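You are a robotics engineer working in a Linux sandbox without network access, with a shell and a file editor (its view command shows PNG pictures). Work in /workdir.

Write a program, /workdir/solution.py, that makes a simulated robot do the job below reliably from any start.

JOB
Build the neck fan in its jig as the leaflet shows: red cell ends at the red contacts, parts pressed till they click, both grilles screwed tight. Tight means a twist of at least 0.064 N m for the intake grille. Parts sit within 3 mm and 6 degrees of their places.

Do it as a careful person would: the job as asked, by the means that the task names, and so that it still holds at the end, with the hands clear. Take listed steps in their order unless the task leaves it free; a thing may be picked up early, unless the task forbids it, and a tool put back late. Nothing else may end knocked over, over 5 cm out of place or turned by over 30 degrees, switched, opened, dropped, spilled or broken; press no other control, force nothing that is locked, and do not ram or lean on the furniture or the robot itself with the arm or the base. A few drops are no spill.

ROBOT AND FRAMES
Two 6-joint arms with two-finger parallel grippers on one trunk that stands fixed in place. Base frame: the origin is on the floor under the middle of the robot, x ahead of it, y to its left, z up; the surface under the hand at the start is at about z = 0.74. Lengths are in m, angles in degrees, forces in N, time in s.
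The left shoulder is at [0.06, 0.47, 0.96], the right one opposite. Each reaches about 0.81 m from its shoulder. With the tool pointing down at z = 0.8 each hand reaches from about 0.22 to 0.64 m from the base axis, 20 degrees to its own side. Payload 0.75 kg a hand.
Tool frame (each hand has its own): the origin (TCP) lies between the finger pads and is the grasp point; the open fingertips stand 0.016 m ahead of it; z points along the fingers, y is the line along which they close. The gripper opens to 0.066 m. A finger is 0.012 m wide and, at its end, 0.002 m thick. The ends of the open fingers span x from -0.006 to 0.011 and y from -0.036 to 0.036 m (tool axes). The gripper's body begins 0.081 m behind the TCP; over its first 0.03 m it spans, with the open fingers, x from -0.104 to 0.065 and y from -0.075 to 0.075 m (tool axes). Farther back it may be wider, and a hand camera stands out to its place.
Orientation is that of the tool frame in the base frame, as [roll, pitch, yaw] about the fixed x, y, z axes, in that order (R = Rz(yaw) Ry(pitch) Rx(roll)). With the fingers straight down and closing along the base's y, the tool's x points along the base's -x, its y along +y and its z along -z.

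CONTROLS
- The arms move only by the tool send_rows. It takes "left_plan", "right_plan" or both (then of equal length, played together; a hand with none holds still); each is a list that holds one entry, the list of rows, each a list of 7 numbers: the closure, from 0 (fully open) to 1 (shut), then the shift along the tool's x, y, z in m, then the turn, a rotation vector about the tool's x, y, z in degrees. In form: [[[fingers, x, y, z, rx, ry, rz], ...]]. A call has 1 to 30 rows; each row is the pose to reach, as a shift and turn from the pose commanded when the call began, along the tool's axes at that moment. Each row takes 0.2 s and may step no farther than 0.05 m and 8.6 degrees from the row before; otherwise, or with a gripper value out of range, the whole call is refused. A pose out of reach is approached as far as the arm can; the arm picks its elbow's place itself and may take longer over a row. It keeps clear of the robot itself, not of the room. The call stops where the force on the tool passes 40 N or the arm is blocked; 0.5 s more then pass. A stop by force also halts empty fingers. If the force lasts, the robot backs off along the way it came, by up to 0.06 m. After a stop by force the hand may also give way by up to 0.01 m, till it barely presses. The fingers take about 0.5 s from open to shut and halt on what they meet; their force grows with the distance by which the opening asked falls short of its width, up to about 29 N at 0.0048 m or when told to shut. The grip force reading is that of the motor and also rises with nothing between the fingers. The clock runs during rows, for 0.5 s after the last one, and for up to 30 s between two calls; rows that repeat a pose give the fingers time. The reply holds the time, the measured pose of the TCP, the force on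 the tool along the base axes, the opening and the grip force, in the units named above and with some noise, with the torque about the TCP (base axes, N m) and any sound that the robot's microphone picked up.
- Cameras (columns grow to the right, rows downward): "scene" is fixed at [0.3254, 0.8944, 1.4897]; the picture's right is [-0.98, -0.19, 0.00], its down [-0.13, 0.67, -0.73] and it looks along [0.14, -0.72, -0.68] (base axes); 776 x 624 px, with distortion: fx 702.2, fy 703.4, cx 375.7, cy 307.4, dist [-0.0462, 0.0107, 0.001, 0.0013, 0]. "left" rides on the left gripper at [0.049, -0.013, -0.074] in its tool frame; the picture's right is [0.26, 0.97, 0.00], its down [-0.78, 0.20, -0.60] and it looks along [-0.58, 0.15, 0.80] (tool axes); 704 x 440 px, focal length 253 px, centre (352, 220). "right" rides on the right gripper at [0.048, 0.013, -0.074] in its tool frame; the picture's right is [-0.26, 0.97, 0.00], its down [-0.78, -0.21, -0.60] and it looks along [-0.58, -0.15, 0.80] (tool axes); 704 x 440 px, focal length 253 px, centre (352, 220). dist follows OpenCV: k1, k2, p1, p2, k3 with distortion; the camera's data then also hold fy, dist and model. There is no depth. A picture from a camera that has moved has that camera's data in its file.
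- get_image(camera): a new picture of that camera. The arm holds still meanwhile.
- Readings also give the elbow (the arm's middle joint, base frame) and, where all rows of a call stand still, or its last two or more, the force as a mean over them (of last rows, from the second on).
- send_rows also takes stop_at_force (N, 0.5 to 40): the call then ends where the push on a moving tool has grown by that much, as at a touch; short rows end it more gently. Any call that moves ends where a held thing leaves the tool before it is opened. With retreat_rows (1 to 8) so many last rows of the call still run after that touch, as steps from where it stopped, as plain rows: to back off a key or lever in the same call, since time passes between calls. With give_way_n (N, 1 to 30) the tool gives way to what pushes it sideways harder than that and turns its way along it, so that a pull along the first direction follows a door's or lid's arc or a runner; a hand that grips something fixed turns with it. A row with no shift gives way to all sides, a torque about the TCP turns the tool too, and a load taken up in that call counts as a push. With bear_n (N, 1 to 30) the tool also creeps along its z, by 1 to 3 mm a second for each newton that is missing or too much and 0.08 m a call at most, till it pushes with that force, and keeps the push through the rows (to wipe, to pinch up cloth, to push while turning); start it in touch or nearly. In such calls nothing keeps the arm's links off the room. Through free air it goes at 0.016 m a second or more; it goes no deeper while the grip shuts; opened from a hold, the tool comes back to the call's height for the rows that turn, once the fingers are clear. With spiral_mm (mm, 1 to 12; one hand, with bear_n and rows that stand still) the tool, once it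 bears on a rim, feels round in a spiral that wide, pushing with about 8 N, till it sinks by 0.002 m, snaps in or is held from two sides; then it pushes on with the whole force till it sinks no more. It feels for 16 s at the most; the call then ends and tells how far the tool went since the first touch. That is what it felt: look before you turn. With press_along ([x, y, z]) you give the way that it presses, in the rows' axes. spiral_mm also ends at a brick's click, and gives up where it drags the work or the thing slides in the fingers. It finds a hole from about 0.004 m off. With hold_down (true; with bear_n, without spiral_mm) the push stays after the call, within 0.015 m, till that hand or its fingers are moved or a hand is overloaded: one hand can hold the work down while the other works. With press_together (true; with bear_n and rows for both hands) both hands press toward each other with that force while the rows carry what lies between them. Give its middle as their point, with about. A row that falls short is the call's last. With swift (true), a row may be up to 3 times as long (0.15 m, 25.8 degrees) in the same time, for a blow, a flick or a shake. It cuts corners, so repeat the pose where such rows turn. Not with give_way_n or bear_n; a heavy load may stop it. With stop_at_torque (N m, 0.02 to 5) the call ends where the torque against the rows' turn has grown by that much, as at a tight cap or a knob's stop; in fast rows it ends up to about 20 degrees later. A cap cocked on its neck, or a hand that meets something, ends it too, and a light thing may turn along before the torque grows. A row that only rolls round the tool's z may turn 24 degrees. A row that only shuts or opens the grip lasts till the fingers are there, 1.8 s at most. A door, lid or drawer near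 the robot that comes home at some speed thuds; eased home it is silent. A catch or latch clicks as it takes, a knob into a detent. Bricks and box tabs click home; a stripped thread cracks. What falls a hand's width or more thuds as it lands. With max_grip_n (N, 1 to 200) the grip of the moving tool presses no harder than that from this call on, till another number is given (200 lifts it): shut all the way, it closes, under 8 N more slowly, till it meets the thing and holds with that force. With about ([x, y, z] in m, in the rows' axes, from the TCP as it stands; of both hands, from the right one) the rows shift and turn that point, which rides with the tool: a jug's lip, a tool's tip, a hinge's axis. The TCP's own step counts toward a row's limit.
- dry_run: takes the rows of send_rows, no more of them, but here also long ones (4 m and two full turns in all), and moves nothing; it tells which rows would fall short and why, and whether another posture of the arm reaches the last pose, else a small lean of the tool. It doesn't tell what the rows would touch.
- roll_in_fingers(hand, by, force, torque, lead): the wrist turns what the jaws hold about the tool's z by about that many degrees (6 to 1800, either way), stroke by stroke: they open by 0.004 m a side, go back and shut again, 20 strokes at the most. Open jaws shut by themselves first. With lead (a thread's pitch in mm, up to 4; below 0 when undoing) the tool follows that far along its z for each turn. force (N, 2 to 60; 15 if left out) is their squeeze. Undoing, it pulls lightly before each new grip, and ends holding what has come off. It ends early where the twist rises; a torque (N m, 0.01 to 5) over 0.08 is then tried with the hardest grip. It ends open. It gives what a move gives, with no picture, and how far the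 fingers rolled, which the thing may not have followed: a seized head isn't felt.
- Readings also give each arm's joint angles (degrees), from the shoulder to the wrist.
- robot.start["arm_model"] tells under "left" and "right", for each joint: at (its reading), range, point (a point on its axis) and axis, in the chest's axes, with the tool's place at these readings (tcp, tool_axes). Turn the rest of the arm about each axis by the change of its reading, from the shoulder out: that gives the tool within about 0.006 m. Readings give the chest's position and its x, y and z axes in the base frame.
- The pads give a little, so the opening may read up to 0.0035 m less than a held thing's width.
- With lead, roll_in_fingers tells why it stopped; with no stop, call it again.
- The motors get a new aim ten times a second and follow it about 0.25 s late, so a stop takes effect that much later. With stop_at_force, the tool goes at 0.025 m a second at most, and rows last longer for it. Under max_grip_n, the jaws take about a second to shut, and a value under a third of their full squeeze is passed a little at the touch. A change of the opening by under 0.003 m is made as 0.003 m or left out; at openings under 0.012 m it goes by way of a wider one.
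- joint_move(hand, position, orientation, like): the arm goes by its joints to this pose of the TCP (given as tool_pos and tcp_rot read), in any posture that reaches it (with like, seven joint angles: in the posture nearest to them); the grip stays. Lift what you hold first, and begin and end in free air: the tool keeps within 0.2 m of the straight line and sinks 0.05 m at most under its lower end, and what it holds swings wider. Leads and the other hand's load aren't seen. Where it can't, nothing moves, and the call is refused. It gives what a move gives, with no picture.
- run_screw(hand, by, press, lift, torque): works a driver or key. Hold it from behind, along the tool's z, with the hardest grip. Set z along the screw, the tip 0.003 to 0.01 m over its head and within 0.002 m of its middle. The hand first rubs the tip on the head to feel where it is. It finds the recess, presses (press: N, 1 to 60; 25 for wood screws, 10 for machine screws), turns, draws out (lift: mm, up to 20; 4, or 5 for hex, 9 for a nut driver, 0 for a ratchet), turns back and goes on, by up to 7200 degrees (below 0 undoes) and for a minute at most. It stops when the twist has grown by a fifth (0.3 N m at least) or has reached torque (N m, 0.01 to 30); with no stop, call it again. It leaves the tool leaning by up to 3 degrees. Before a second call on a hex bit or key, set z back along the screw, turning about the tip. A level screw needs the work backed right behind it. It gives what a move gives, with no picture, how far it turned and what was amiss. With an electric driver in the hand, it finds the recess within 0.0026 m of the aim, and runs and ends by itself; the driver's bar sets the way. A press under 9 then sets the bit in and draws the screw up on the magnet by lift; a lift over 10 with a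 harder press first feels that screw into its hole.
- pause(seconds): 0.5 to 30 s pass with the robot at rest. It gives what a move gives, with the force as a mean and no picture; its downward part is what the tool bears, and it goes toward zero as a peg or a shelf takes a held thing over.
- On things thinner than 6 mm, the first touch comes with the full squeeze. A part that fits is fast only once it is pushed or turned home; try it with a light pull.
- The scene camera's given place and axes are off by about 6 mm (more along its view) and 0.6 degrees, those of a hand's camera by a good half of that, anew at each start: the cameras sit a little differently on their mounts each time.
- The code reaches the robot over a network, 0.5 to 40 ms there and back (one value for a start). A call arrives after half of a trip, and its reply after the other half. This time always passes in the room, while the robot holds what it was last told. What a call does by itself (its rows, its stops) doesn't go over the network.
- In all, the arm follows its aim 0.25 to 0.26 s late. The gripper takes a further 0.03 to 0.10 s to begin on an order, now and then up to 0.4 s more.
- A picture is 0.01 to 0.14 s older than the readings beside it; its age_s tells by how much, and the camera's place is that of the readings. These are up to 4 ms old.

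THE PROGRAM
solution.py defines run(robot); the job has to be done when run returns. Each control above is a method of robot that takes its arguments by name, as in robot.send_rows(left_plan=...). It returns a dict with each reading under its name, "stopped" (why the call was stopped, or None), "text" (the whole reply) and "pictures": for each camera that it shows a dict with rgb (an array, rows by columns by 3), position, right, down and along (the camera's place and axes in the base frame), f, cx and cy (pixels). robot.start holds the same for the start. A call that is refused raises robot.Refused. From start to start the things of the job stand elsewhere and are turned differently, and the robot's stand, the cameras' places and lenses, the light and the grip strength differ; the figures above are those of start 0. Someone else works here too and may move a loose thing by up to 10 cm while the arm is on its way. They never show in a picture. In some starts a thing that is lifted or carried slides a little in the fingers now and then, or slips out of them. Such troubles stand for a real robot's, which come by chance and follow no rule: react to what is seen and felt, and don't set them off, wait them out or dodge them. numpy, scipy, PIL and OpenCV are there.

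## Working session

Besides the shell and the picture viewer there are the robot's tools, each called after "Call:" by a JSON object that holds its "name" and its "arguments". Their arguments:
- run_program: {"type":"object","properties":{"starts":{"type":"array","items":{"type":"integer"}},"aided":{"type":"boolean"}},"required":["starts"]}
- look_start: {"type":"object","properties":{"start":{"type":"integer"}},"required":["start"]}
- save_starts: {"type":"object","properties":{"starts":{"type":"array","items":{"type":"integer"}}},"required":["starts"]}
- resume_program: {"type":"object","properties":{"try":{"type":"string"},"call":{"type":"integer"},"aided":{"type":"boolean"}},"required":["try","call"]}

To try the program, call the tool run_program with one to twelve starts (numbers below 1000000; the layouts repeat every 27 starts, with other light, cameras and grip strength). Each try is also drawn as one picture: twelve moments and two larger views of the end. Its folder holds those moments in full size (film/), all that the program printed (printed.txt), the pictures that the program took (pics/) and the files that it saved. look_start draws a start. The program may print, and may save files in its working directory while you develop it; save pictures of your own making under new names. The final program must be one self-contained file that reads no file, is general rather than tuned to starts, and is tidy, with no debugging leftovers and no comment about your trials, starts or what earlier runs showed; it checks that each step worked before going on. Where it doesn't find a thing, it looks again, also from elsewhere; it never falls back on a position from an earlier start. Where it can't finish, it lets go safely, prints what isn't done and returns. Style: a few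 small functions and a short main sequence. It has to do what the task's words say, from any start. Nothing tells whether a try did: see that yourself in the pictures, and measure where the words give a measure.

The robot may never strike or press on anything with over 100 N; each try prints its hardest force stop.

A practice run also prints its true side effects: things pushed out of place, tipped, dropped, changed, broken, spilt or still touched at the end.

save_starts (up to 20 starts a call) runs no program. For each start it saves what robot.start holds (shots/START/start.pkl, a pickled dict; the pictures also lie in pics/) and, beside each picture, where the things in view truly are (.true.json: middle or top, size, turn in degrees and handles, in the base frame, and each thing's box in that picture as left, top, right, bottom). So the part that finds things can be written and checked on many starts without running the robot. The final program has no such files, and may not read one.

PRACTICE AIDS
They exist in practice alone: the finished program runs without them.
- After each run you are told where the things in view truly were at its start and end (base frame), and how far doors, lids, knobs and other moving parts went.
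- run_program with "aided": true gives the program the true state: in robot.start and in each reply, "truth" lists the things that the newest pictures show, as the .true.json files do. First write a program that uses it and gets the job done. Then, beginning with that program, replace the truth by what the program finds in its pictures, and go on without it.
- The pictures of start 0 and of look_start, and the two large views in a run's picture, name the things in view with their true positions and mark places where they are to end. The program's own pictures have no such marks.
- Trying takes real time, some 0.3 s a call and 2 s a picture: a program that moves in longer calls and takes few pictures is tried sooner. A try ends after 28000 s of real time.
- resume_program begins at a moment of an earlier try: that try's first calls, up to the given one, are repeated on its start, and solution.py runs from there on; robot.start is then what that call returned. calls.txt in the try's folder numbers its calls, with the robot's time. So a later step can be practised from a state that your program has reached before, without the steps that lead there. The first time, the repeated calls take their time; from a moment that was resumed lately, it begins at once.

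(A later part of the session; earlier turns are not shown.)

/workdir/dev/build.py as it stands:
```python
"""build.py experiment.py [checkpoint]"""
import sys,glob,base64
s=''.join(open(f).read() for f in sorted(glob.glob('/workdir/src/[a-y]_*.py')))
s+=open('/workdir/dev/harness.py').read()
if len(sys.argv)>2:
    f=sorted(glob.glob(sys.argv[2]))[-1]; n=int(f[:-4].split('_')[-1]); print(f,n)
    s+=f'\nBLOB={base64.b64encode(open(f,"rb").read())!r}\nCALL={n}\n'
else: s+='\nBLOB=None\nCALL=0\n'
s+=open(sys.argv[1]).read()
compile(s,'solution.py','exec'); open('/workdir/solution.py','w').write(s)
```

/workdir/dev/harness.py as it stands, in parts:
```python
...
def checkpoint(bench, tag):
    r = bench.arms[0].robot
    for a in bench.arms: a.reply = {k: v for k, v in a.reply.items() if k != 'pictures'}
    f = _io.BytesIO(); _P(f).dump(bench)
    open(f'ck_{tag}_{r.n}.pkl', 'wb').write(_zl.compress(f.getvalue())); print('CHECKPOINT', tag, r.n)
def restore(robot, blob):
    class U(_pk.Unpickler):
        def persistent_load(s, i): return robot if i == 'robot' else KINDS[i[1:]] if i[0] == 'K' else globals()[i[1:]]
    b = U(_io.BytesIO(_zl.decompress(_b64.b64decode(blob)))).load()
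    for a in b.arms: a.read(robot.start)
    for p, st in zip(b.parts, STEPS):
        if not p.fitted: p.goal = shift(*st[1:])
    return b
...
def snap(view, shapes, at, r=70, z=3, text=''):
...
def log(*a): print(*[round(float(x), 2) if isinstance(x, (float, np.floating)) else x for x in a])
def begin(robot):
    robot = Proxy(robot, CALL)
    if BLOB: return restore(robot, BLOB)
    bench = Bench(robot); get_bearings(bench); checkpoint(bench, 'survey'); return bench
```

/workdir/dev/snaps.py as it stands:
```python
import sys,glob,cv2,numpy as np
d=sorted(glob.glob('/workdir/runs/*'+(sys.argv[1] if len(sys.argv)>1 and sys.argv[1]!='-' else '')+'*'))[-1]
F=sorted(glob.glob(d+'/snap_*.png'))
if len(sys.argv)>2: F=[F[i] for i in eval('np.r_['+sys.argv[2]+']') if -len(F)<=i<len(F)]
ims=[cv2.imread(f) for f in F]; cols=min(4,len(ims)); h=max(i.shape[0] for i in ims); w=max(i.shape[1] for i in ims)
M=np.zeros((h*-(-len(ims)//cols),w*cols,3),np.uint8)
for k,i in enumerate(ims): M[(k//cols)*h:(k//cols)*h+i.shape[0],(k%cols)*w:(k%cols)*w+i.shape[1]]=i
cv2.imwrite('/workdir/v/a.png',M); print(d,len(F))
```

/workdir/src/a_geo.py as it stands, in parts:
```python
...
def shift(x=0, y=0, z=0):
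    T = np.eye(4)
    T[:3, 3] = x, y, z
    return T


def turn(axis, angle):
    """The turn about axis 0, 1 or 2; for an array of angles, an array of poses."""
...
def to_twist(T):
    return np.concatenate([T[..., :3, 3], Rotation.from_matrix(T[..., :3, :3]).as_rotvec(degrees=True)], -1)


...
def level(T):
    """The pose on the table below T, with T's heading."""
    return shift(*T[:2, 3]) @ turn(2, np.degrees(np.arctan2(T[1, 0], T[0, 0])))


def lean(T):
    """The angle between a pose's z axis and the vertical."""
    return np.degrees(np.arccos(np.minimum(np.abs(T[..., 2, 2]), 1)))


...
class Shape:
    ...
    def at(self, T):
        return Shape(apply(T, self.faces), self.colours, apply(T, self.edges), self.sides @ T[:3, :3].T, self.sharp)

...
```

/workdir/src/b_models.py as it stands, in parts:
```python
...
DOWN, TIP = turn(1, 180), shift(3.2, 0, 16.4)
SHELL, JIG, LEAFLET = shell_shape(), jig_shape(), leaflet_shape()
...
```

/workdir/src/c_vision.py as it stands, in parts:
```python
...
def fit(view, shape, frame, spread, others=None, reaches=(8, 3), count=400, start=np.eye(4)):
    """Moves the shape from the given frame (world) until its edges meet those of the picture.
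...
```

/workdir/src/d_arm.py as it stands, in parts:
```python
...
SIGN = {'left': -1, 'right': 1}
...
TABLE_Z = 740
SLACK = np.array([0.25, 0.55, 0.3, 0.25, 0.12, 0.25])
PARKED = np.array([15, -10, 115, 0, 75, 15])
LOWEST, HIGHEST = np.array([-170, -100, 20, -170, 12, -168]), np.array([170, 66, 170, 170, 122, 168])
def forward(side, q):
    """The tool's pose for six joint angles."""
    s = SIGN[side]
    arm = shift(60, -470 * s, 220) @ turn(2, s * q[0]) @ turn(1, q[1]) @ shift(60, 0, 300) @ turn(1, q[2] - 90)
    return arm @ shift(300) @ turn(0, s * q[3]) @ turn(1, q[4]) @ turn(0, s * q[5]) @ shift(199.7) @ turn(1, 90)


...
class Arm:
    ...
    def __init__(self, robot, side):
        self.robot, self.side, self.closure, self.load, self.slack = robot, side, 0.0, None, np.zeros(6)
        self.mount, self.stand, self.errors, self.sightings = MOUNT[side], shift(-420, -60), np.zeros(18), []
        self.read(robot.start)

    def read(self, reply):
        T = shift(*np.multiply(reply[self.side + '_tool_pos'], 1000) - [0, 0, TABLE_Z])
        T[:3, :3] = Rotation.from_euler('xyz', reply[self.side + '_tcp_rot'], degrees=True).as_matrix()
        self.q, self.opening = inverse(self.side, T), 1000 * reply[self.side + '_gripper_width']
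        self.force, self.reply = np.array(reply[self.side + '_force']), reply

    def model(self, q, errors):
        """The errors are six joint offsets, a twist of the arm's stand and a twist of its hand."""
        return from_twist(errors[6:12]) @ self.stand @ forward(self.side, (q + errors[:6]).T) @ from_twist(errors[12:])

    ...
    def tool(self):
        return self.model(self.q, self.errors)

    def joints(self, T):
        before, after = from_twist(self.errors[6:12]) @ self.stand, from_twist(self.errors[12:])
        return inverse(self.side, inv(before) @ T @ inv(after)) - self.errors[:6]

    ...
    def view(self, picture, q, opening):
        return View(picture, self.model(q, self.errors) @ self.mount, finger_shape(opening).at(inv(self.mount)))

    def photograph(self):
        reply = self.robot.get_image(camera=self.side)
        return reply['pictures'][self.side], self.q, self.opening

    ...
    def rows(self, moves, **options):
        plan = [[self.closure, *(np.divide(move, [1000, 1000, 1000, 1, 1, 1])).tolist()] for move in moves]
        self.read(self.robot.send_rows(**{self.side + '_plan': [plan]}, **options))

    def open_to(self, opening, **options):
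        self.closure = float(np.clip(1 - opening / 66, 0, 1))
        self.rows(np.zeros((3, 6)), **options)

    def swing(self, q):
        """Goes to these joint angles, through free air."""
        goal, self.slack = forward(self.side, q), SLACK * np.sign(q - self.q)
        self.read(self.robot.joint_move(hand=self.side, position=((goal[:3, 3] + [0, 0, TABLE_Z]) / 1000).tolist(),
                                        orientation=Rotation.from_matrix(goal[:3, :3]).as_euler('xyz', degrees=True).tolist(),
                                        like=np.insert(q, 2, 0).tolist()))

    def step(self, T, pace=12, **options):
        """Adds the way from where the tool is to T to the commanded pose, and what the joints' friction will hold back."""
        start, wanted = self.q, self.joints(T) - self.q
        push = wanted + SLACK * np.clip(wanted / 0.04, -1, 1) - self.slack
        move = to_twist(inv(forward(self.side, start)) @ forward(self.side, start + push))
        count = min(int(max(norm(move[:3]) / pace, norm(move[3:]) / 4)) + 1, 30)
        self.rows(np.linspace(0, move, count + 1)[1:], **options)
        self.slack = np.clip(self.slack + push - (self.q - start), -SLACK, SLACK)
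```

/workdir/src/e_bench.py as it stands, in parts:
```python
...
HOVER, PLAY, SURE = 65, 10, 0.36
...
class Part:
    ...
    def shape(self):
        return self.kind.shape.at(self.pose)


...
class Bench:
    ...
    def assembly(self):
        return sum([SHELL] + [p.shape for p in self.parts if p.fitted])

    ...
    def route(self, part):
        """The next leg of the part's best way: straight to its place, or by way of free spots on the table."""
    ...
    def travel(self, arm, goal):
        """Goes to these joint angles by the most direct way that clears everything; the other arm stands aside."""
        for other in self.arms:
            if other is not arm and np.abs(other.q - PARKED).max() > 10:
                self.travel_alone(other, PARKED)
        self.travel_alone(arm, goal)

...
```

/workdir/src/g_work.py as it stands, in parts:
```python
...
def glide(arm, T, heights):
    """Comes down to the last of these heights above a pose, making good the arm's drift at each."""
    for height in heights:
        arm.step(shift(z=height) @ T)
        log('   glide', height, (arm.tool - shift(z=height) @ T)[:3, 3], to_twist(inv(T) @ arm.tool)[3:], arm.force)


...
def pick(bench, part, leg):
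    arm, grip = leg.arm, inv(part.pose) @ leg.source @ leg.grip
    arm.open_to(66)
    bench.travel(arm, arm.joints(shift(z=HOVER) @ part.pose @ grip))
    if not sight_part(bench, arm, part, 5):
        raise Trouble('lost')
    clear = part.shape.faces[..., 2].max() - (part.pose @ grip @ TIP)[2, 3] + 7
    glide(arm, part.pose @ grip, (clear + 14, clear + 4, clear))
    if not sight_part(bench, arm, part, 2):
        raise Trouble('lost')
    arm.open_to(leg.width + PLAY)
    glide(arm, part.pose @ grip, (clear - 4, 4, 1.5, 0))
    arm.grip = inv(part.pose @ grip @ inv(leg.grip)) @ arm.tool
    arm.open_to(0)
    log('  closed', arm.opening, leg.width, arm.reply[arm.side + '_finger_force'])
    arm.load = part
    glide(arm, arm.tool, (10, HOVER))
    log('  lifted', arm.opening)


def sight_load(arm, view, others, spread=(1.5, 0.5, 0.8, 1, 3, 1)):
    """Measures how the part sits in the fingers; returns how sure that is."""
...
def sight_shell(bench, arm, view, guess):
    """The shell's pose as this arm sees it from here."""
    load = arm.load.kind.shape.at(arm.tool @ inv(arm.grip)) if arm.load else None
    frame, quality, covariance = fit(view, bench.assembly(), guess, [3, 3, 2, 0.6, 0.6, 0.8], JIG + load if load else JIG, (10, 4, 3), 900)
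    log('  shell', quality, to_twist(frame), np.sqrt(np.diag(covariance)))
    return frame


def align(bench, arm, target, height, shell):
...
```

```bash
cd /workdir/src; python - <<'E'
p='d_arm.py'; s=open(p).read()
a=s.index('    def step(')
s=s[:a]+'''    def step(self, T, pace=1.5, **options):
        """Adds the way from where the tool is to T to the commanded pose; the joints stick and slip, so a small miss only in part."""
        miss, self.aimed = self.aimed - self.q, self.joints(T)
        move = to_twist(inv(forward(self.side, self.q)) @ forward(self.side, self.aimed - np.clip(0.4 * miss, -0.12, 0.12)))
        count = min(int(max(norm(move[:3]), 2 * norm(move[3:])) / pace) + 1, 30)
        self.rows(np.linspace(0, move, count + 1)[1:], **options)

    def bear(self, force, rows=8, **options):
        """Presses straight down."""
        self.rows(np.zeros((rows, 6)), bear_n=force, press_along=(-self.tool[2, :3]).tolist(), **options)
        self.aimed = self.q
'''
s=s.replace("goal, self.slack = forward(self.side, q), SLACK * np.sign(q - self.q)","goal, self.aimed = forward(self.side, q), q")
s=s.replace("self.closure, self.load, self.slack = robot, side, 0.0, None, np.zeros(6)","self.closure, self.load, self.grip, self.aimed = robot, side, 0.0, None, None, PARKED")
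s=s.replace("SLACK = np.array([0.25, 0.55, 0.3, 0.25, 0.12, 0.25])\n","")
open(p,'w').write(s)
E
cd ../dev; cat >> harness.py <<'E'
def said(arm):
    return ' | '.join(l for l in arm.reply['text'].split('\n') if not l.startswith(('left_', 'right_', 'chest', 'left joints', 'right joints')))
E
sed -i 's/    for a in b.arms: a.read(robot.start)/    for a in b.arms: a.read(robot.start); a.aimed = getattr(a, "aimed", a.q)/' harness.py
cat > x2.py <<'E'
def run(robot):
    bench=begin(robot); part=bench.parts[1]; arm=bench.arms[1]; target=part.goal@turn(2,to_twist(arm.tool@inv(arm.grip))[5])
    def off(): return (arm.tool@inv(arm.grip)-target)[:3,3]
    glide(arm,target@arm.grip,(10,9))
    arm.bear(10,spiral_mm=3); log(off(),arm.force,said(arm),[k for k in arm.reply if 'left' not in k and 'right' not in k])
    shell=align(bench,arm,target,0,np.eye(4))
    arm.bear(15); log(off(),arm.force,said(arm))
    shell=align(bench,arm,target,0,shell)
    arm.bear(25); log(off(),arm.force,said(arm))
    shell=align(bench,arm,target,0,shell)
    arm.open_to(32);  log(off(),arm.force,said(arm))
    arm.step(shift(z=30)@arm.tool,5); arm.open_to(66); arm.load=None
    v=arm.view(*arm.photograph()); X=sight_shell(bench,arm,v,shell); F,q,c=fit(v,part.kind.shape,X@part.goal,[.5,.5,4,.5,.5,.1],SHELL.at(X),(10,4,3)); log(q,to_twist(inv(X)@F))
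    snap(v,[part.kind.shape.at(F),SHELL.at(X)],F[:3,3])
E
python build.py x2.py '../runs/012_start2/ck_a*'
```

```text
../runs/012_start2/ck_a_82.pkl 82
```

Call:
{"name": "resume_program", "arguments": {"try": "012_start2", "call": 82}}

```text
start 2: the program ran to its end; ended at 107 s after 12 calls; force stops 0; side effects: neck shell is still touched; picture: runs/015_start2/film.png
truly, at the start (base frame, m): blower motor middle [0.502, -0.107, 0.745], turned 146.0 degrees; white impeller middle [0.324, -0.132, 0.749], turned 173.0 degrees; purple cell middle [0.31, 0.344, 0.754], turned -92.0 degrees; charge board middle [0.361, 0.248, 0.748], turned -135.0 degrees; socket cover middle [0.505, 0.26, 0.749], turned -90.0 degrees; intake grille middle [0.488, -0.166, 0.745], turned -92.0 degrees; blower motor middle [0.302, -0.211, 0.745], turned -140.0 degrees; white impeller middle [0.411, -0.204, 0.749], turned 155.0 degrees; purple cell middle [0.308, 0.3, 0.754], turned -92.0 degrees; switch board middle [0.252, -0.275, 0.746], turned -100.0 degrees; button cover middle [0.454, 0.423, 0.749], turned -118.0 degrees; intake grille middle [0.337, -0.318, 0.745], turned -15.0 degrees; orange button middle [0.281, -0.018, 0.745], turned 13.0 degrees; neck pad middle [0.577, -0.243, 0.747], turned -102.0 degrees; neck fan shell middle [0.454, 0.07, 0.765], turned -90.0 degrees; cell cradle middle [0.309, 0.323, 0.744], turned -92.0 degrees
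truly, at the end (base frame, m): blower motor middle [0.502, -0.107, 0.745], turned 146.0 degrees; white impeller middle [0.324, -0.132, 0.749], turned 173.0 degrees; purple cell middle [0.31, 0.344, 0.754], turned -92.0 degrees; charge board middle [0.361, 0.248, 0.748], turned -135.0 degrees; socket cover middle [0.505, 0.26, 0.749], turned -90.0 degrees; intake grille middle [0.488, -0.166, 0.745], turned -92.0 degrees; blower motor middle [0.369, 0.003, 0.756], turned -168.0 degrees; white impeller middle [0.411, -0.204, 0.749], turned 155.0 degrees; purple cell middle [0.308, 0.3, 0.754], turned -92.0 degrees; switch board middle [0.252, -0.275, 0.746], turned -100.0 degrees; button cover middle [0.454, 0.423, 0.749], turned -118.0 degrees; intake grille middle [0.337, -0.318, 0.745], turned -15.0 degrees; neck pad middle [0.577, -0.243, 0.747], turned -102.0 degrees; neck fan shell middle [0.453, 0.069, 0.765], turned -90.0 degrees; cell cradle middle [0.309, 0.323, 0.744], turned -92.0 degrees; leaflet middle [0.75, 0.095, 0.873], turned -83.0 degrees
   glide 10 [1.63 0.66 1.8 ] [-0.14 -0.37 -0.09] [2.  1.9 1.4]
   glide 9 [ 0.01 -1.43  0.17] [ 0.37  0.01 -0.09] [-5.2 -8.   3. ]
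[ 0.19 -0.66  0.47] [-0.2 -0.3  9.8] t: 93.1 | the right tool went since the first touch: [-0.0003, -0.0011, -0.0003] ['stopped', 'text', 't', 'chest position', 'chest axes', 'pictures']
  load 0.59 0.73 [-0.03  0.03 -0.27 -0.3  -0.29  0.04]
  shell 0.49 [-0.28 -0.37  0.13 -0.04  0.12  0.04] [0.12 0.06 0.1  0.12 0.1  0.07]
  offset [ 0.43 -0.27  0.56  1.57 -1.35 -0.7 ]
[ 0.67 -0.11 -0.45] [-0.1 -1.5 15.9] t: 95.3 | heard: snap
  load 0.64 0.73 [-0.19 -0.05  0.15  0.17 -0.24 -0.04]
  shell 0.49 [-0.02 -0.21  0.09 -0.07  0.15  0.05] [0.11 0.06 0.1  0.13 0.1  0.06]
  offset [ 0.8   0.04 -0.77  1.54 -1.73 -0.57]
[ 1.45  0.61 -1.18] [-5.4 -6.3 26.2] t: 97.6
  load 0.65 0.73 [-0.07 -0.07 -0.57  0.6  -0.24 -0.04]
  shell 0.48 [ 0.38  0.46  0.37 -0.    0.2   0.05] [0.11 0.07 0.11 0.12 0.1  0.06]
  offset [ 1.04  0.06 -0.98  1.17 -2.2  -0.55]
[ 1.75  4.81 -0.25] [-5.2 -7.7 23.7] t: 99.4
  shell 0.67 [-0.66 -0.8   0.22 -0.09  0.12  0.05] [0.11 0.06 0.1  0.11 0.08 0.06]
0.72 [  0.45 -66.11  10.68   0.19  -0.28  -0.  ]
```

```bash
cd /workdir/src; python - <<'E'
p='g_work.py'; s=open(p).read()
s=s.replace("""        log('   glide', height, (arm.tool - shift(z=height) @ T)[:3, 3], to_twist(inv(T) @ arm.tool)[3:], arm.force)""","""    log('   glide', height, (arm.tool - shift(z=height) @ T)[:3, 3], arm.force)


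def settle(arm, T, tolerance, tries=8):
    for k in range(tries):
        miss = (arm.tool @ TIP - T @ TIP)[:3, 3]
        if norm(miss * [1, 1, 0.4]) < tolerance:
            break
        arm.step(T)
    log('   settle', k, (arm.tool @ TIP - T @ TIP)[:3, 3])""")
s=s.replace("glide(arm, part.pose @ grip, (clear - 4, 4, 1.5, 0))","glide(arm, part.pose @ grip, (clear - 4, 4, 1.5, 0))\n    settle(arm, part.pose @ grip, 1.2, 3)")
s+='''

GATES = {'motor': (30, 10), 'impeller': (20,), 'cell': (12,), 'switch board': (5,), 'charge board': (5,), 'socket cover': (14,),
         'button cover': (12,), 'grille': (7,), 'pad': (6,), 'button': (7,)}


def let_go(arm, width):
    arm.bear(1)
    log('  eased', arm.force)
    arm.open_to(width + PLAY / 2 + 2)
    arm.load = None
    glide(arm, arm.tool, (12, HOVER))


def set_down(bench, part, leg):
    arm = leg.arm
    bench.travel(arm, arm.joints(shift(z=HOVER) @ leg.target @ arm.grip))
    view = arm.view(*arm.photograph())
    sight_load(arm, view, JIG)
    glide(arm, leg.target @ arm.grip, (25, 12, 6, 3))
    arm.bear(3)
    pose = arm.tool @ inv(arm.grip)
    log('  down', to_twist(pose), arm.force)
    let_go(arm, leg.width)
    part.pose = pose if lean(pose) > 45 else level(pose) @ part.kind.rests[-1]


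def bring(bench, part, leg):
    arm, target = leg.arm, leg.target
    bench.travel(arm, arm.joints(shift(z=HOVER) @ target @ arm.grip))
    shell = align(bench, arm, target, HOVER, np.eye(4))
    for gate in GATES[part.name]:
        now = (arm.tool @ inv(arm.grip) - shell @ target)[2, 3]
        glide(arm, shell @ target @ arm.grip, [h for h in (gate + 18, gate + 10, gate + 6) if h < now - 2])
        shell = align(bench, arm, target, gate + 6, shell)
        settle(arm, shift(z=gate + 2.5) @ shell @ target @ arm.grip, 0.7)
    return shell
'''
open(p,'w').write(s)
E
cd ../dev; cat >> harness.py <<'E'
def inspect(bench, arm, part, shell):
    arm.open_to(66)
    v = arm.view(*arm.photograph()); X = sight_shell(bench, arm, v, shell)
    F, q, c = fit(v, part.kind.shape, X @ part.goal, [1, 1, 4, 2, 2, 2 if part.kind.period else .1], bench.assembly().at(X), (10, 4, 3)); log('  INSPECT', q, to_twist(inv(X) @ F))
    snap(v, [part.kind.shape.at(F), bench.assembly().at(X)], F[:3, 3], 110, 2, 'after')
def fetch(bench, part):
    while True:
        leg = bench.route(part); log('==', part.name, leg.arm.side, leg.final, lean(leg.source @ leg.grip), lean(leg.target @ leg.grip), leg.target[:3, 3])
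        pick(bench, part, leg)
        if leg.final: return leg
        set_down(bench, part, leg)
def explore(bench, k):
    part = bench.parts[k]; leg = fetch(bench, part); arm = leg.arm
    shell = bring(bench, part, leg); checkpoint(bench, f'above{k}')
    def off(): return (arm.tool @ inv(arm.grip) - shell @ leg.target)[:3, 3]
    arm.bear(6); log('  bear 6', off(), arm.force, said(arm))
    if off()[2] > 3:
        arm.bear(9, spiral_mm=3); log('  spiral', off(), arm.force, said(arm))
    for f in (10, 14, 18, 23, 29):
        if 'snap' in arm.reply['text']: break
        arm.bear(f); log('  bear', f, off(), arm.force, said(arm))
    ok = 'snap' in arm.reply['text']
    shell = align(bench, arm, leg.target, 0, shell)
    let_go(arm, leg.width); inspect(bench, arm, part, shell)
    part.pose, part.fitted = part.goal, True
    checkpoint(bench, f'done{k}')
    return ok
E
cat > x2.py <<'E'
def run(robot):
    bench=begin(robot)
    for k in range(0,6):
        if not explore(bench,k): break
E
python build.py x2.py '../runs/011_start2/ck_survey*'
```

```text
../runs/011_start2/ck_survey_50.pkl 50
```

Call:
{"name": "resume_program", "arguments": {"try": "011_start2", "call": 50}}

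```text
start 2: the program ran to its end; ended at 201 s after 88 calls; force stops 0; side effects: none; picture: runs/016_start2/film.png
truly, at the start (base frame, m): blower motor middle [0.502, -0.107, 0.745], turned 146.0 degrees; white impeller middle [0.324, -0.132, 0.749], turned 173.0 degrees; purple cell middle [0.31, 0.344, 0.754], turned -92.0 degrees; charge board middle [0.361, 0.248, 0.748], turned -135.0 degrees; socket cover middle [0.505, 0.26, 0.749], turned -90.0 degrees; intake grille middle [0.488, -0.166, 0.745], turned -92.0 degrees; blower motor middle [0.302, -0.211, 0.745], turned -140.0 degrees; white impeller middle [0.411, -0.204, 0.749], turned 155.0 degrees; purple cell middle [0.308, 0.3, 0.754], turned -92.0 degrees; switch board middle [0.252, -0.275, 0.746], turned -100.0 degrees; button cover middle [0.454, 0.423, 0.749], turned -118.0 degrees; intake grille middle [0.337, -0.318, 0.745], turned -15.0 degrees; orange button middle [0.281, -0.018, 0.745], turned 13.0 degrees; neck pad middle [0.577, -0.243, 0.747], turned -102.0 degrees; neck fan shell middle [0.454, 0.07, 0.765], turned -90.0 degrees; cell cradle middle [0.309, 0.323, 0.744], turned -92.0 degrees
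truly, at the end (base frame, m): blower motor middle [0.371, 0.136, 0.757], turned -178.0 degrees; white impeller middle [0.324, -0.132, 0.749], turned 173.0 degrees; purple cell middle [0.31, 0.344, 0.754], turned -92.0 degrees; charge board middle [0.361, 0.248, 0.748], turned -135.0 degrees; socket cover middle [0.505, 0.26, 0.749], turned -90.0 degrees; intake grille middle [0.488, -0.166, 0.745], turned -92.0 degrees; blower motor middle [0.302, -0.211, 0.745], turned -140.0 degrees; white impeller middle [0.411, -0.204, 0.749], turned 155.0 degrees; purple cell middle [0.308, 0.3, 0.754], turned -92.0 degrees; switch board middle [0.252, -0.275, 0.746], turned -100.0 degrees; button cover middle [0.454, 0.423, 0.749], turned -118.0 degrees; intake grille middle [0.337, -0.318, 0.745], turned -15.0 degrees; orange button middle [0.281, -0.018, 0.745], turned 13.0 degrees; neck pad middle [0.577, -0.243, 0.747], turned -102.0 degrees; neck fan shell middle [0.454, 0.07, 0.765], turned -90.0 degrees; cell cradle middle [0.309, 0.323, 0.744], turned -92.0 degrees
 -4.9  2. ]
   settle 2 [ 0.71  0.88 -1.43]
  closed 20.8 22.3 33.0
   glide 65 [-2.6  -1.56 -7.85] [-0.8 -0.3 -2.6]
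  lifted 20.8
  load 0.64 0.17 [-0.25  0.88 -0.16  0.13 -0.34  0.08]
   glide 3 [-0.33 -1.19 -1.21] [-0.8 -1.4  1. ]
  down [-125.05   -1.06   -0.97    0.13    0.16   15.31] [-0.5  3.1  4.9]
  eased [0.4 2.5 1.6]
   glide 65 [-1.19 -4.15 -8.68] [ 0.   1.7 -2.5]
== motor left True 0.0 0.0 [ 0.  66.  11.3]
  sight motor 0.84 0.68 [-0.4  -2.61 -1.07 -0.05  0.12  0.  ]
   glide 13.52 [ 1.17 -1.21  0.85] [0.1 1.  1.6]
  sight motor 0.83 0.67 [-0.23  0.24  0.35 -0.23 -0.15 -0.  ]
   glide 0 [-1.04  2.35 -2.3 ] [-0.9  4.3  2.7]
   settle 2 [-0.16  0.7  -0.97]
  closed 20.8 22.3 32.7
   glide 65 [-1.56  1.99 -2.79] [-0.6  0.3 -3. ]
  lifted 20.8
  load 0.68 0.73 [ 0.18  0.53 -1.02  0.35 -0.13  0.03]
  shell 0.84 [-0.32  0.78  0.83 -0.02  0.19 -0.02] [0.12 0.13 0.4  0.19 0.17 0.07]
  offset [-3.68  5.53 57.86  0.61  0.9   0.59]
   glide 36 [ 2.13 -0.91  1.28] [1.1 0.2 2.5]
  load 0.68 0.74 [ 0.08 -0.06 -0.11  0.32  0.08 -0.08]
  shell 0.8 [-0.34  0.83  0.74 -0.17  0.16 -0.03] [0.1  0.08 0.28 0.17 0.14 0.06]
  offset [ 2.02 -1.17 37.63 -0.28  0.06 -0.07]
   settle 7 [-1.95  1.02 -2.62]
   glide 16 [ 2.2  -2.69  7.04] [-3.   2.5  9.3]
  load 0.7 0.76 [ 0.11 -0.05 -0.19  0.19  0.08 -0.02]
  shell 0.71 [ 0.42 -0.01  0.63 -0.13  0.23  0.18] [0.09 0.08 0.25 0.16 0.15 0.06]
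  offset [ 1.61 -1.98 23.26 -0.57 -0.34 -0.36]
   settle 7 [ 2.24 -0.56 -1.35]
CHECKPOINT above0 124
  bear 6 [ 1.62 -1.72  8.47] [-4.4  4.6 11.3] t: 164.4
  spiral [ 1.92 -1.09 -1.43] [-1.2  0.5  5.3] t: 177.1 | the left tool went since the first touch: [-0.0001, 0.001, -0.0097] | stopped in row 8 (left hand): it sank and bears again, or is held from two sides; the commanded pose is now the measured one
  bear 10 [ 2.06 -1.2  -1.43] [-3.3  2.8 12.9] t: 179.2
  bear 14 [ 2.06 -1.2  -1.53] [-4.9  5.  15.9] t: 181.3
  bear 18 [ 2.19 -1.3  -1.53] [-6.1  7.3 19.4] t: 183.5
  bear 23 [ 2.19 -1.3  -1.63] [-8.2  8.4 23.4] t: 185.6
  bear 29 [ 2.33 -1.41 -1.63] [-10.3  11.   28.7] t: 187.7
  load 0.71 0.77 [ 1.93  0.02 -1.53  0.03  6.21  0.05]
  shell 0.56 [ 0.78  0.28  0.59 -0.36  0.25  0.1 ] [0.09 0.07 0.2  0.14 0.12 0.07]
  offset [ 0.39 -0.28  0.07  2.37  2.18  0.04]
  eased [ 0.6 -0.5  0.9]
   glide 65 [-2.2  1.8 -3.6] [-0.1 -0.5 -2.6]
  shell 0.83 [ 0.11  0.49  0.45  0.03  0.12 -0.04] [0.13 0.11 0.26 0.11 0.11 0.06]
  INSPECT 0.86 [ 0.3  66.01 11.25  0.11  0.26  0.  ]
CHECKPOINT done0 138
```

```bash
cd /workdir/dev; python snaps.py
```

```text
/workdir/runs/016_start2 9
```

View /workdir/v/a.png

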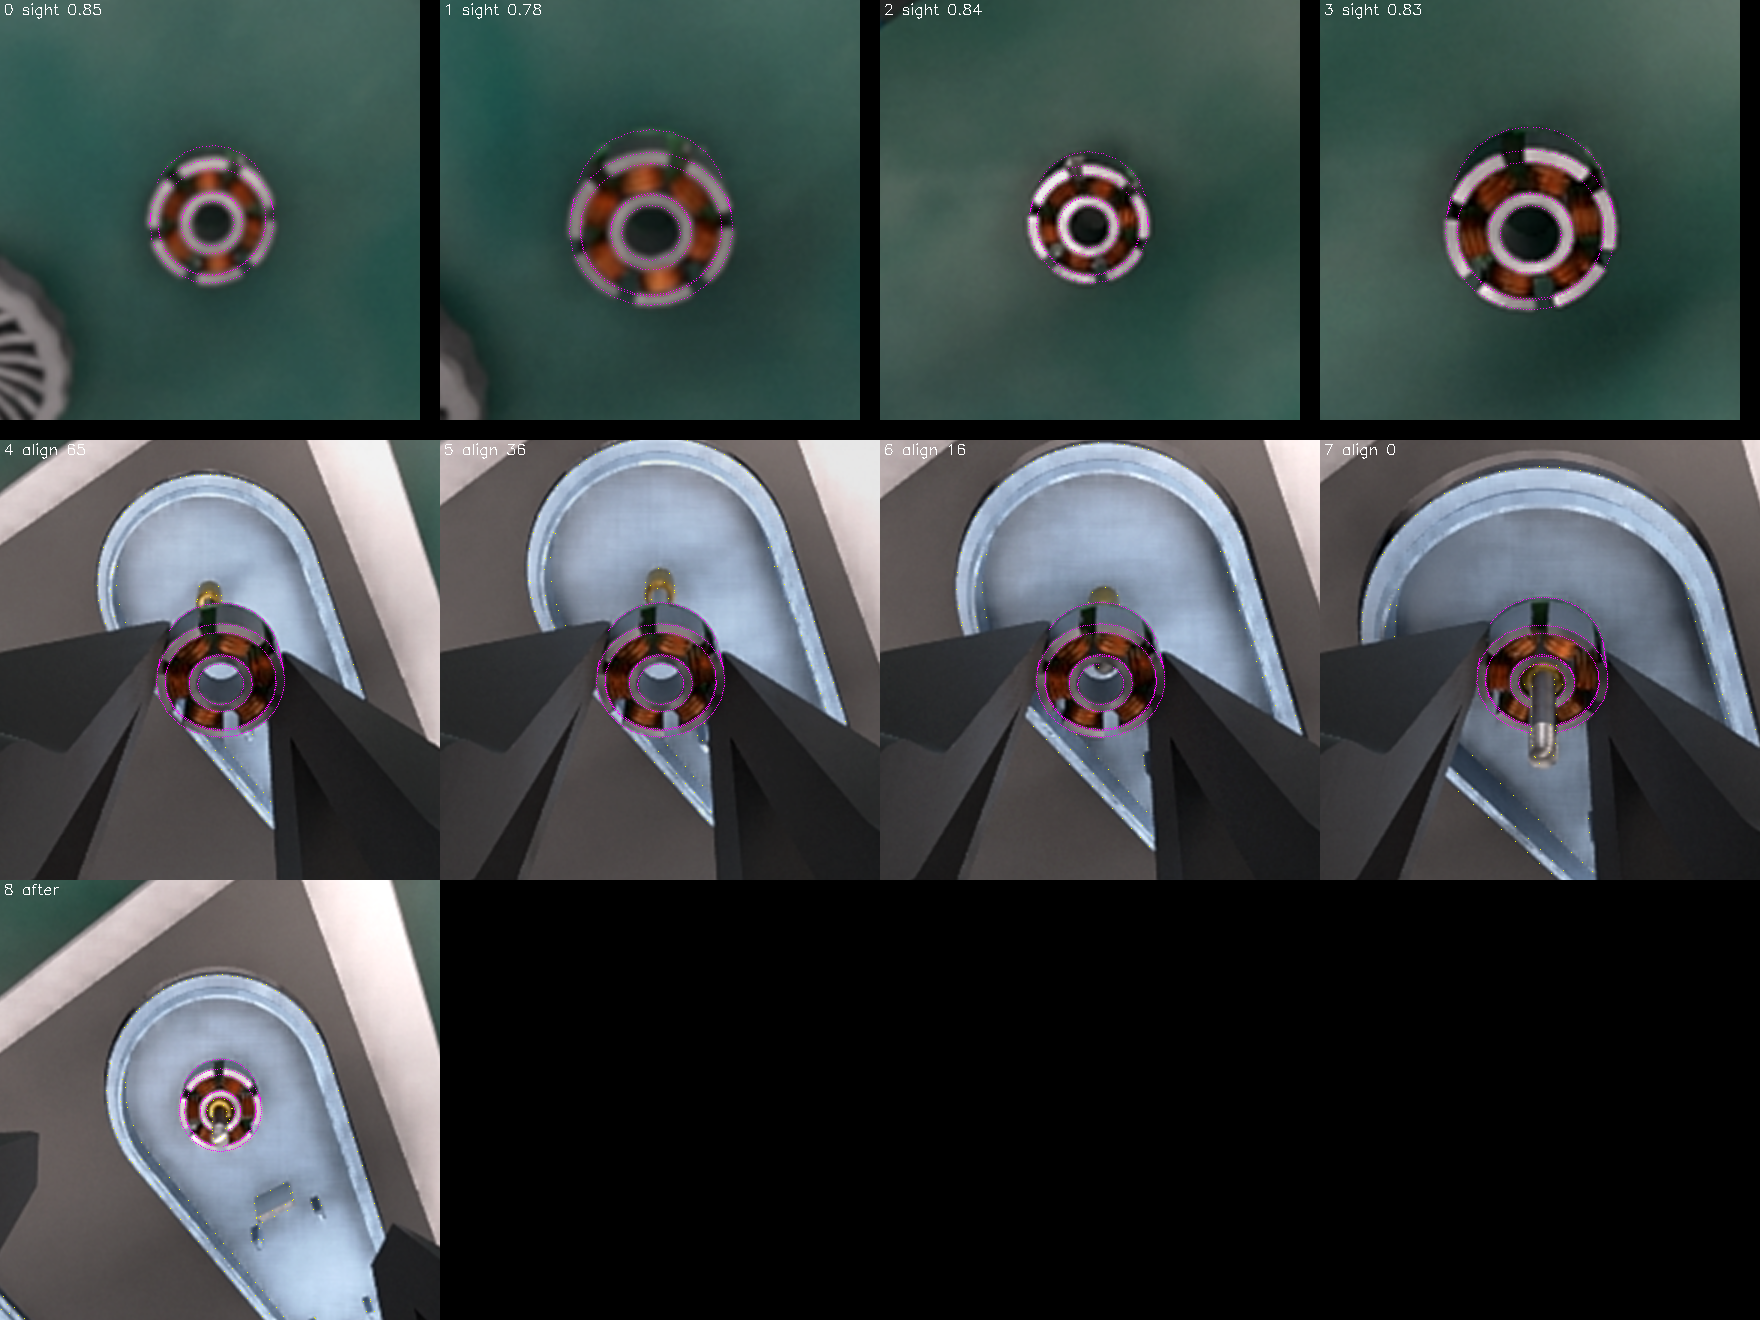

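```bash
cd /workdir/dev; cat > x3.py <<'E'
def nudge(arm, point, gain, joints=(3,4)):
    tip=lambda q:(arm.model(q,arm.errors)@TIP)[:2,3]
    J=np.array([tip(arm.q+np.eye(6)[j]*.1)-tip(arm.q) for j in joints]).T*10
    dq=np.zeros(6); dq[list(joints)]=np.linalg.solve(J,gain*(point[:2]-tip(arm.q)))
    move=to_twist(inv(forward(arm.side,arm.q))@forward(arm.side,arm.q+dq)); q0=arm.q
    arm.rows(np.linspace(0,move,N+1)[1:]); arm.aimed=arm.aimed+dq
    return dq,arm.q-q0
def run(robot):
    global N
    bench=begin(robot); rng=np.random.default_rng(0)
    for arm,x,y in ((bench.arms[0],0,66),(bench.arms[1],0,-66)):
      for gain,N in ((.8,1),(.8,4),(.5,1),(.5,4)):
        for trial in range(2):
            T=shift(x+rng.normal()*5,y+rng.normal()*5,60)@turn(2,20*SIGN[arm.side])@DOWN
            arm.swing(arm.joints(shift(*rng.normal(size=2)*30,85)@T)); arm.swing(arm.joints(shift(z=45)@T))
            for h in (25,17,10,5,2): arm.step(shift(z=h)@T)
            p=(T@TIP)[:3,3]; E=[(arm.tool@TIP)[:3,3]-p]
            for i in range(7):
                d=nudge(arm,p,gain); E.append((arm.tool@TIP)[:3,3]-p)
                if trial==0 and gain==.8 and N==4: log('     ',d[0][3:5],d[1])
            a=(arm.tool@TIP)[:3,3]; D=[]
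            for i in range(3):
                arm.rows(np.linspace(0,[0,0,1.5,0,0,0],4)[1:]); D.append((arm.tool@TIP)[:3,3]-a)
            log(arm.side,gain,N,norm(np.array(E)[:,:2],axis=1).round(1),'drift',*np.round(D,1))
      arm.swing(PARKED)
E
python build.py x3.py '../runs/011_start2/ck_survey*'
```

```text
../runs/011_start2/ck_survey_50.pkl 50
```

Call:
{"name": "resume_program", "arguments": {"try": "011_start2", "call": 50}}

```text
start 2: the program ran to its end; ended at 386 s after 274 calls; force stops 0; side effects: none; picture: runs/017_start2/film.png
truly, at the start (base frame, m): blower motor middle [0.502, -0.107, 0.745], turned 146.0 degrees; white impeller middle [0.324, -0.132, 0.749], turned 173.0 degrees; purple cell middle [0.31, 0.344, 0.754], turned -92.0 degrees; charge board middle [0.361, 0.248, 0.748], turned -135.0 degrees; socket cover middle [0.505, 0.26, 0.749], turned -90.0 degrees; intake grille middle [0.488, -0.166, 0.745], turned -92.0 degrees; blower motor middle [0.302, -0.211, 0.745], turned -140.0 degrees; white impeller middle [0.411, -0.204, 0.749], turned 155.0 degrees; purple cell middle [0.308, 0.3, 0.754], turned -92.0 degrees; switch board middle [0.252, -0.275, 0.746], turned -100.0 degrees; button cover middle [0.454, 0.423, 0.749], turned -118.0 degrees; intake grille middle [0.337, -0.318, 0.745], turned -15.0 degrees; orange button middle [0.281, -0.018, 0.745], turned 13.0 degrees; neck pad middle [0.577, -0.243, 0.747], turned -102.0 degrees; neck fan shell middle [0.454, 0.07, 0.765], turned -90.0 degrees; cell cradle middle [0.309, 0.323, 0.744], turned -92.0 degrees
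truly, at the end (base frame, m): blower motor middle [0.502, -0.107, 0.745], turned 146.0 degrees; white impeller middle [0.324, -0.132, 0.749], turned 173.0 degrees; purple cell middle [0.31, 0.344, 0.754], turned -92.0 degrees; charge board middle [0.361, 0.248, 0.748], turned -135.0 degrees; socket cover middle [0.505, 0.26, 0.749], turned -90.0 degrees; intake grille middle [0.488, -0.166, 0.745], turned -92.0 degrees; blower motor middle [0.302, -0.211, 0.745], turned -140.0 degrees; white impeller middle [0.411, -0.204, 0.749], turned 155.0 degrees; purple cell middle [0.308, 0.3, 0.754], turned -92.0 degrees; switch board middle [0.252, -0.275, 0.746], turned -100.0 degrees; button cover middle [0.454, 0.423, 0.749], turned -118.0 degrees; intake grille middle [0.337, -0.318, 0.745], turned -15.0 degrees; neck pad middle [0.577, -0.243, 0.747], turned -102.0 degrees; cell cradle middle [0.309, 0.323, 0.744], turned -92.0 degrees; neck fan shell middle [0.454, 0.07, 0.765], turned -90.0 degrees
left 0.8 1 [0.4 0.4 0.5 0.3 0.5 0.6 0.9 0.7] drift [ 0.6 -0.6 -0.9] [ 0.8 -0.8 -2.7] [ 0.6 -1.4 -3.7]
left 0.8 1 [0.5 0.4 0.8 0.9 0.9 0.9 0.5 0.5] drift [-0.6 -0.5 -1. ] [-0.7 -0.3 -1.8] [-1.  -0.2 -4.3]
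      [ 0.23 -0.52] [ 0.03  0.03  0.07  0.29 -1.11  0.3 ]
      [-0.07  0.25] [-0.03  0.03 -0.03  0.06  0.09 -0.06]
      [-0.06  0.21] [-0.02  0.01  0.01 -0.08  0.69 -0.  ]
      [ 0.05 -0.37] [ 0.    0.04 -0.07 -0.07 -0.27  0.05]
      [ 0.1  -0.07] [-0.    0.02 -0.04  0.    0.02 -0.  ]
      [ 0.1  -0.04] [-0.    0.02 -0.04  0.    0.02 -0.  ]
      [ 0.1  -0.01] [ 0.    0.01  0.   -0.   -0.01  0.  ]
left 0.8 4 [2.6 1.2 1.  1.8 0.5 0.4 0.4 0.4] drift [ 1.  -2.9 -0.9] [ 1.  -3.  -0.9] [ 1.4 -3.2 -2.2]
left 0.8 4 [0.4 0.1 0.4 0.6 0.7 1.  0.3 0.3] drift [ 0.1 -0.2 -0.1] [ 0.3 -0.5 -0.2] [ 0.4 -0.1 -1.3]
left 0.5 1 [2.5 2.1 0.3 0.4 0.3 0.3 0.3 0.3] drift [-0.   0.4 -1.9] [ 0.6 -0.5 -2.3] [ 0.3  0.  -4.8]
left 0.5 1 [2.1 1.2 1.2 0.3 0.3 0.4 0.6 0.6] drift [ 0.  -0.3 -1.2] [ 0.6 -0.9 -1.5] [ 0.4 -0.8 -3.1]
left 0.5 4 [1.8 1.  1.  1.1 1.2 0.8 0.7 0.5] drift [-0.3  1.2 -0.1] [-0.4  1.4 -1.5] [-0.4  1.4 -3.3]
left 0.5 4 [0.9 1.3 1.4 0.6 0.6 0.5 0.6 0.7] drift [ 0.6 -0.5 -0.2] [ 0.6 -0.5 -0.7] [ 1.  -0.6 -1.4]
right 0.8 1 [1.1 1.1 1.7 2.  1.  0.9 0.9 1.2] drift [ 0.6  0.4 -0.1] [-0.  -0.6 -1. ] [ 0.3 -0.  -1.1]
right 0.8 1 [2.6 1.1 1.1 1.4 1.4 1.2 0.4 0.9] drift [ 0.5  0.9 -0.2] [ 0.4  0.4 -1.5] [ 0.7  0.7 -1.7]
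      [-0.12  0.14] [-0.01  0.04 -0.01  0.08 -0.08 -0.13]
      [-0.15  0.2 ] [0.01 0.01 0.29 0.01 0.05 0.01]
      [-0.19 -0.17] [ 0.01  0.08 -0.09 -0.04  0.29  0.11]
      [-0.18 -0.36] [ 0.01  0.12 -0.1  -0.39 -0.37 -0.08]
      [ 0.11 -0.03] [ 0.01  0.03 -0.05  0.    0.03  0.  ]
      [ 0.1  -0.01] [ 0.01  0.03 -0.05  0.    0.01  0.  ]
      [0.08 0.01] [ 0.   -0.06  0.07 -0.   -0.02  0.  ]
right 0.8 4 [0.9 1.2 1.2 1.9 0.5 0.4 0.4 0.4] drift [0.7 1.1 0.1] [ 1.   1.4 -0.4] [ 0.7  1.7 -1.3]
right 0.8 4 [1.8 2.8 0.9 0.8 1.1 2.9 0.7 1.6] drift [ 0.1  0.1 -0.1] [ 0.2  0.3 -0.3] [ 0.4  0.8 -1.7]
right 0.5 1 [1.  1.3 1.4 1.5 1.9 1.8 1.4 0.8] drift [0.4 0.6 0. ] [ 0.6  0.9 -0.1] [ 0.6  1.  -1.4]
right 0.5 1 [2.2 1.2 1.2 2.3 1.3 1.2 1.  0.6] drift [-0.6 -0.6 -0.2] [-0.8 -0.6 -0.3] [-0.1  0.4 -1.1]
right 0.5 4 [3.1 1.5 2.4 1.  1.  1.7 2.1 0.7] drift [0. 0. 0.] [ 0.8  1.5 -0.1] [ 0.7  1.4 -0.2]
right 0.5 4 [2.9 0.7 2.3 1.  0.3 0.3 0.4 0.9] drift [ 0.1  0.  -0.1] [ 0.6  0.5 -0.1] [ 0.7  0.7 -2. ]
```

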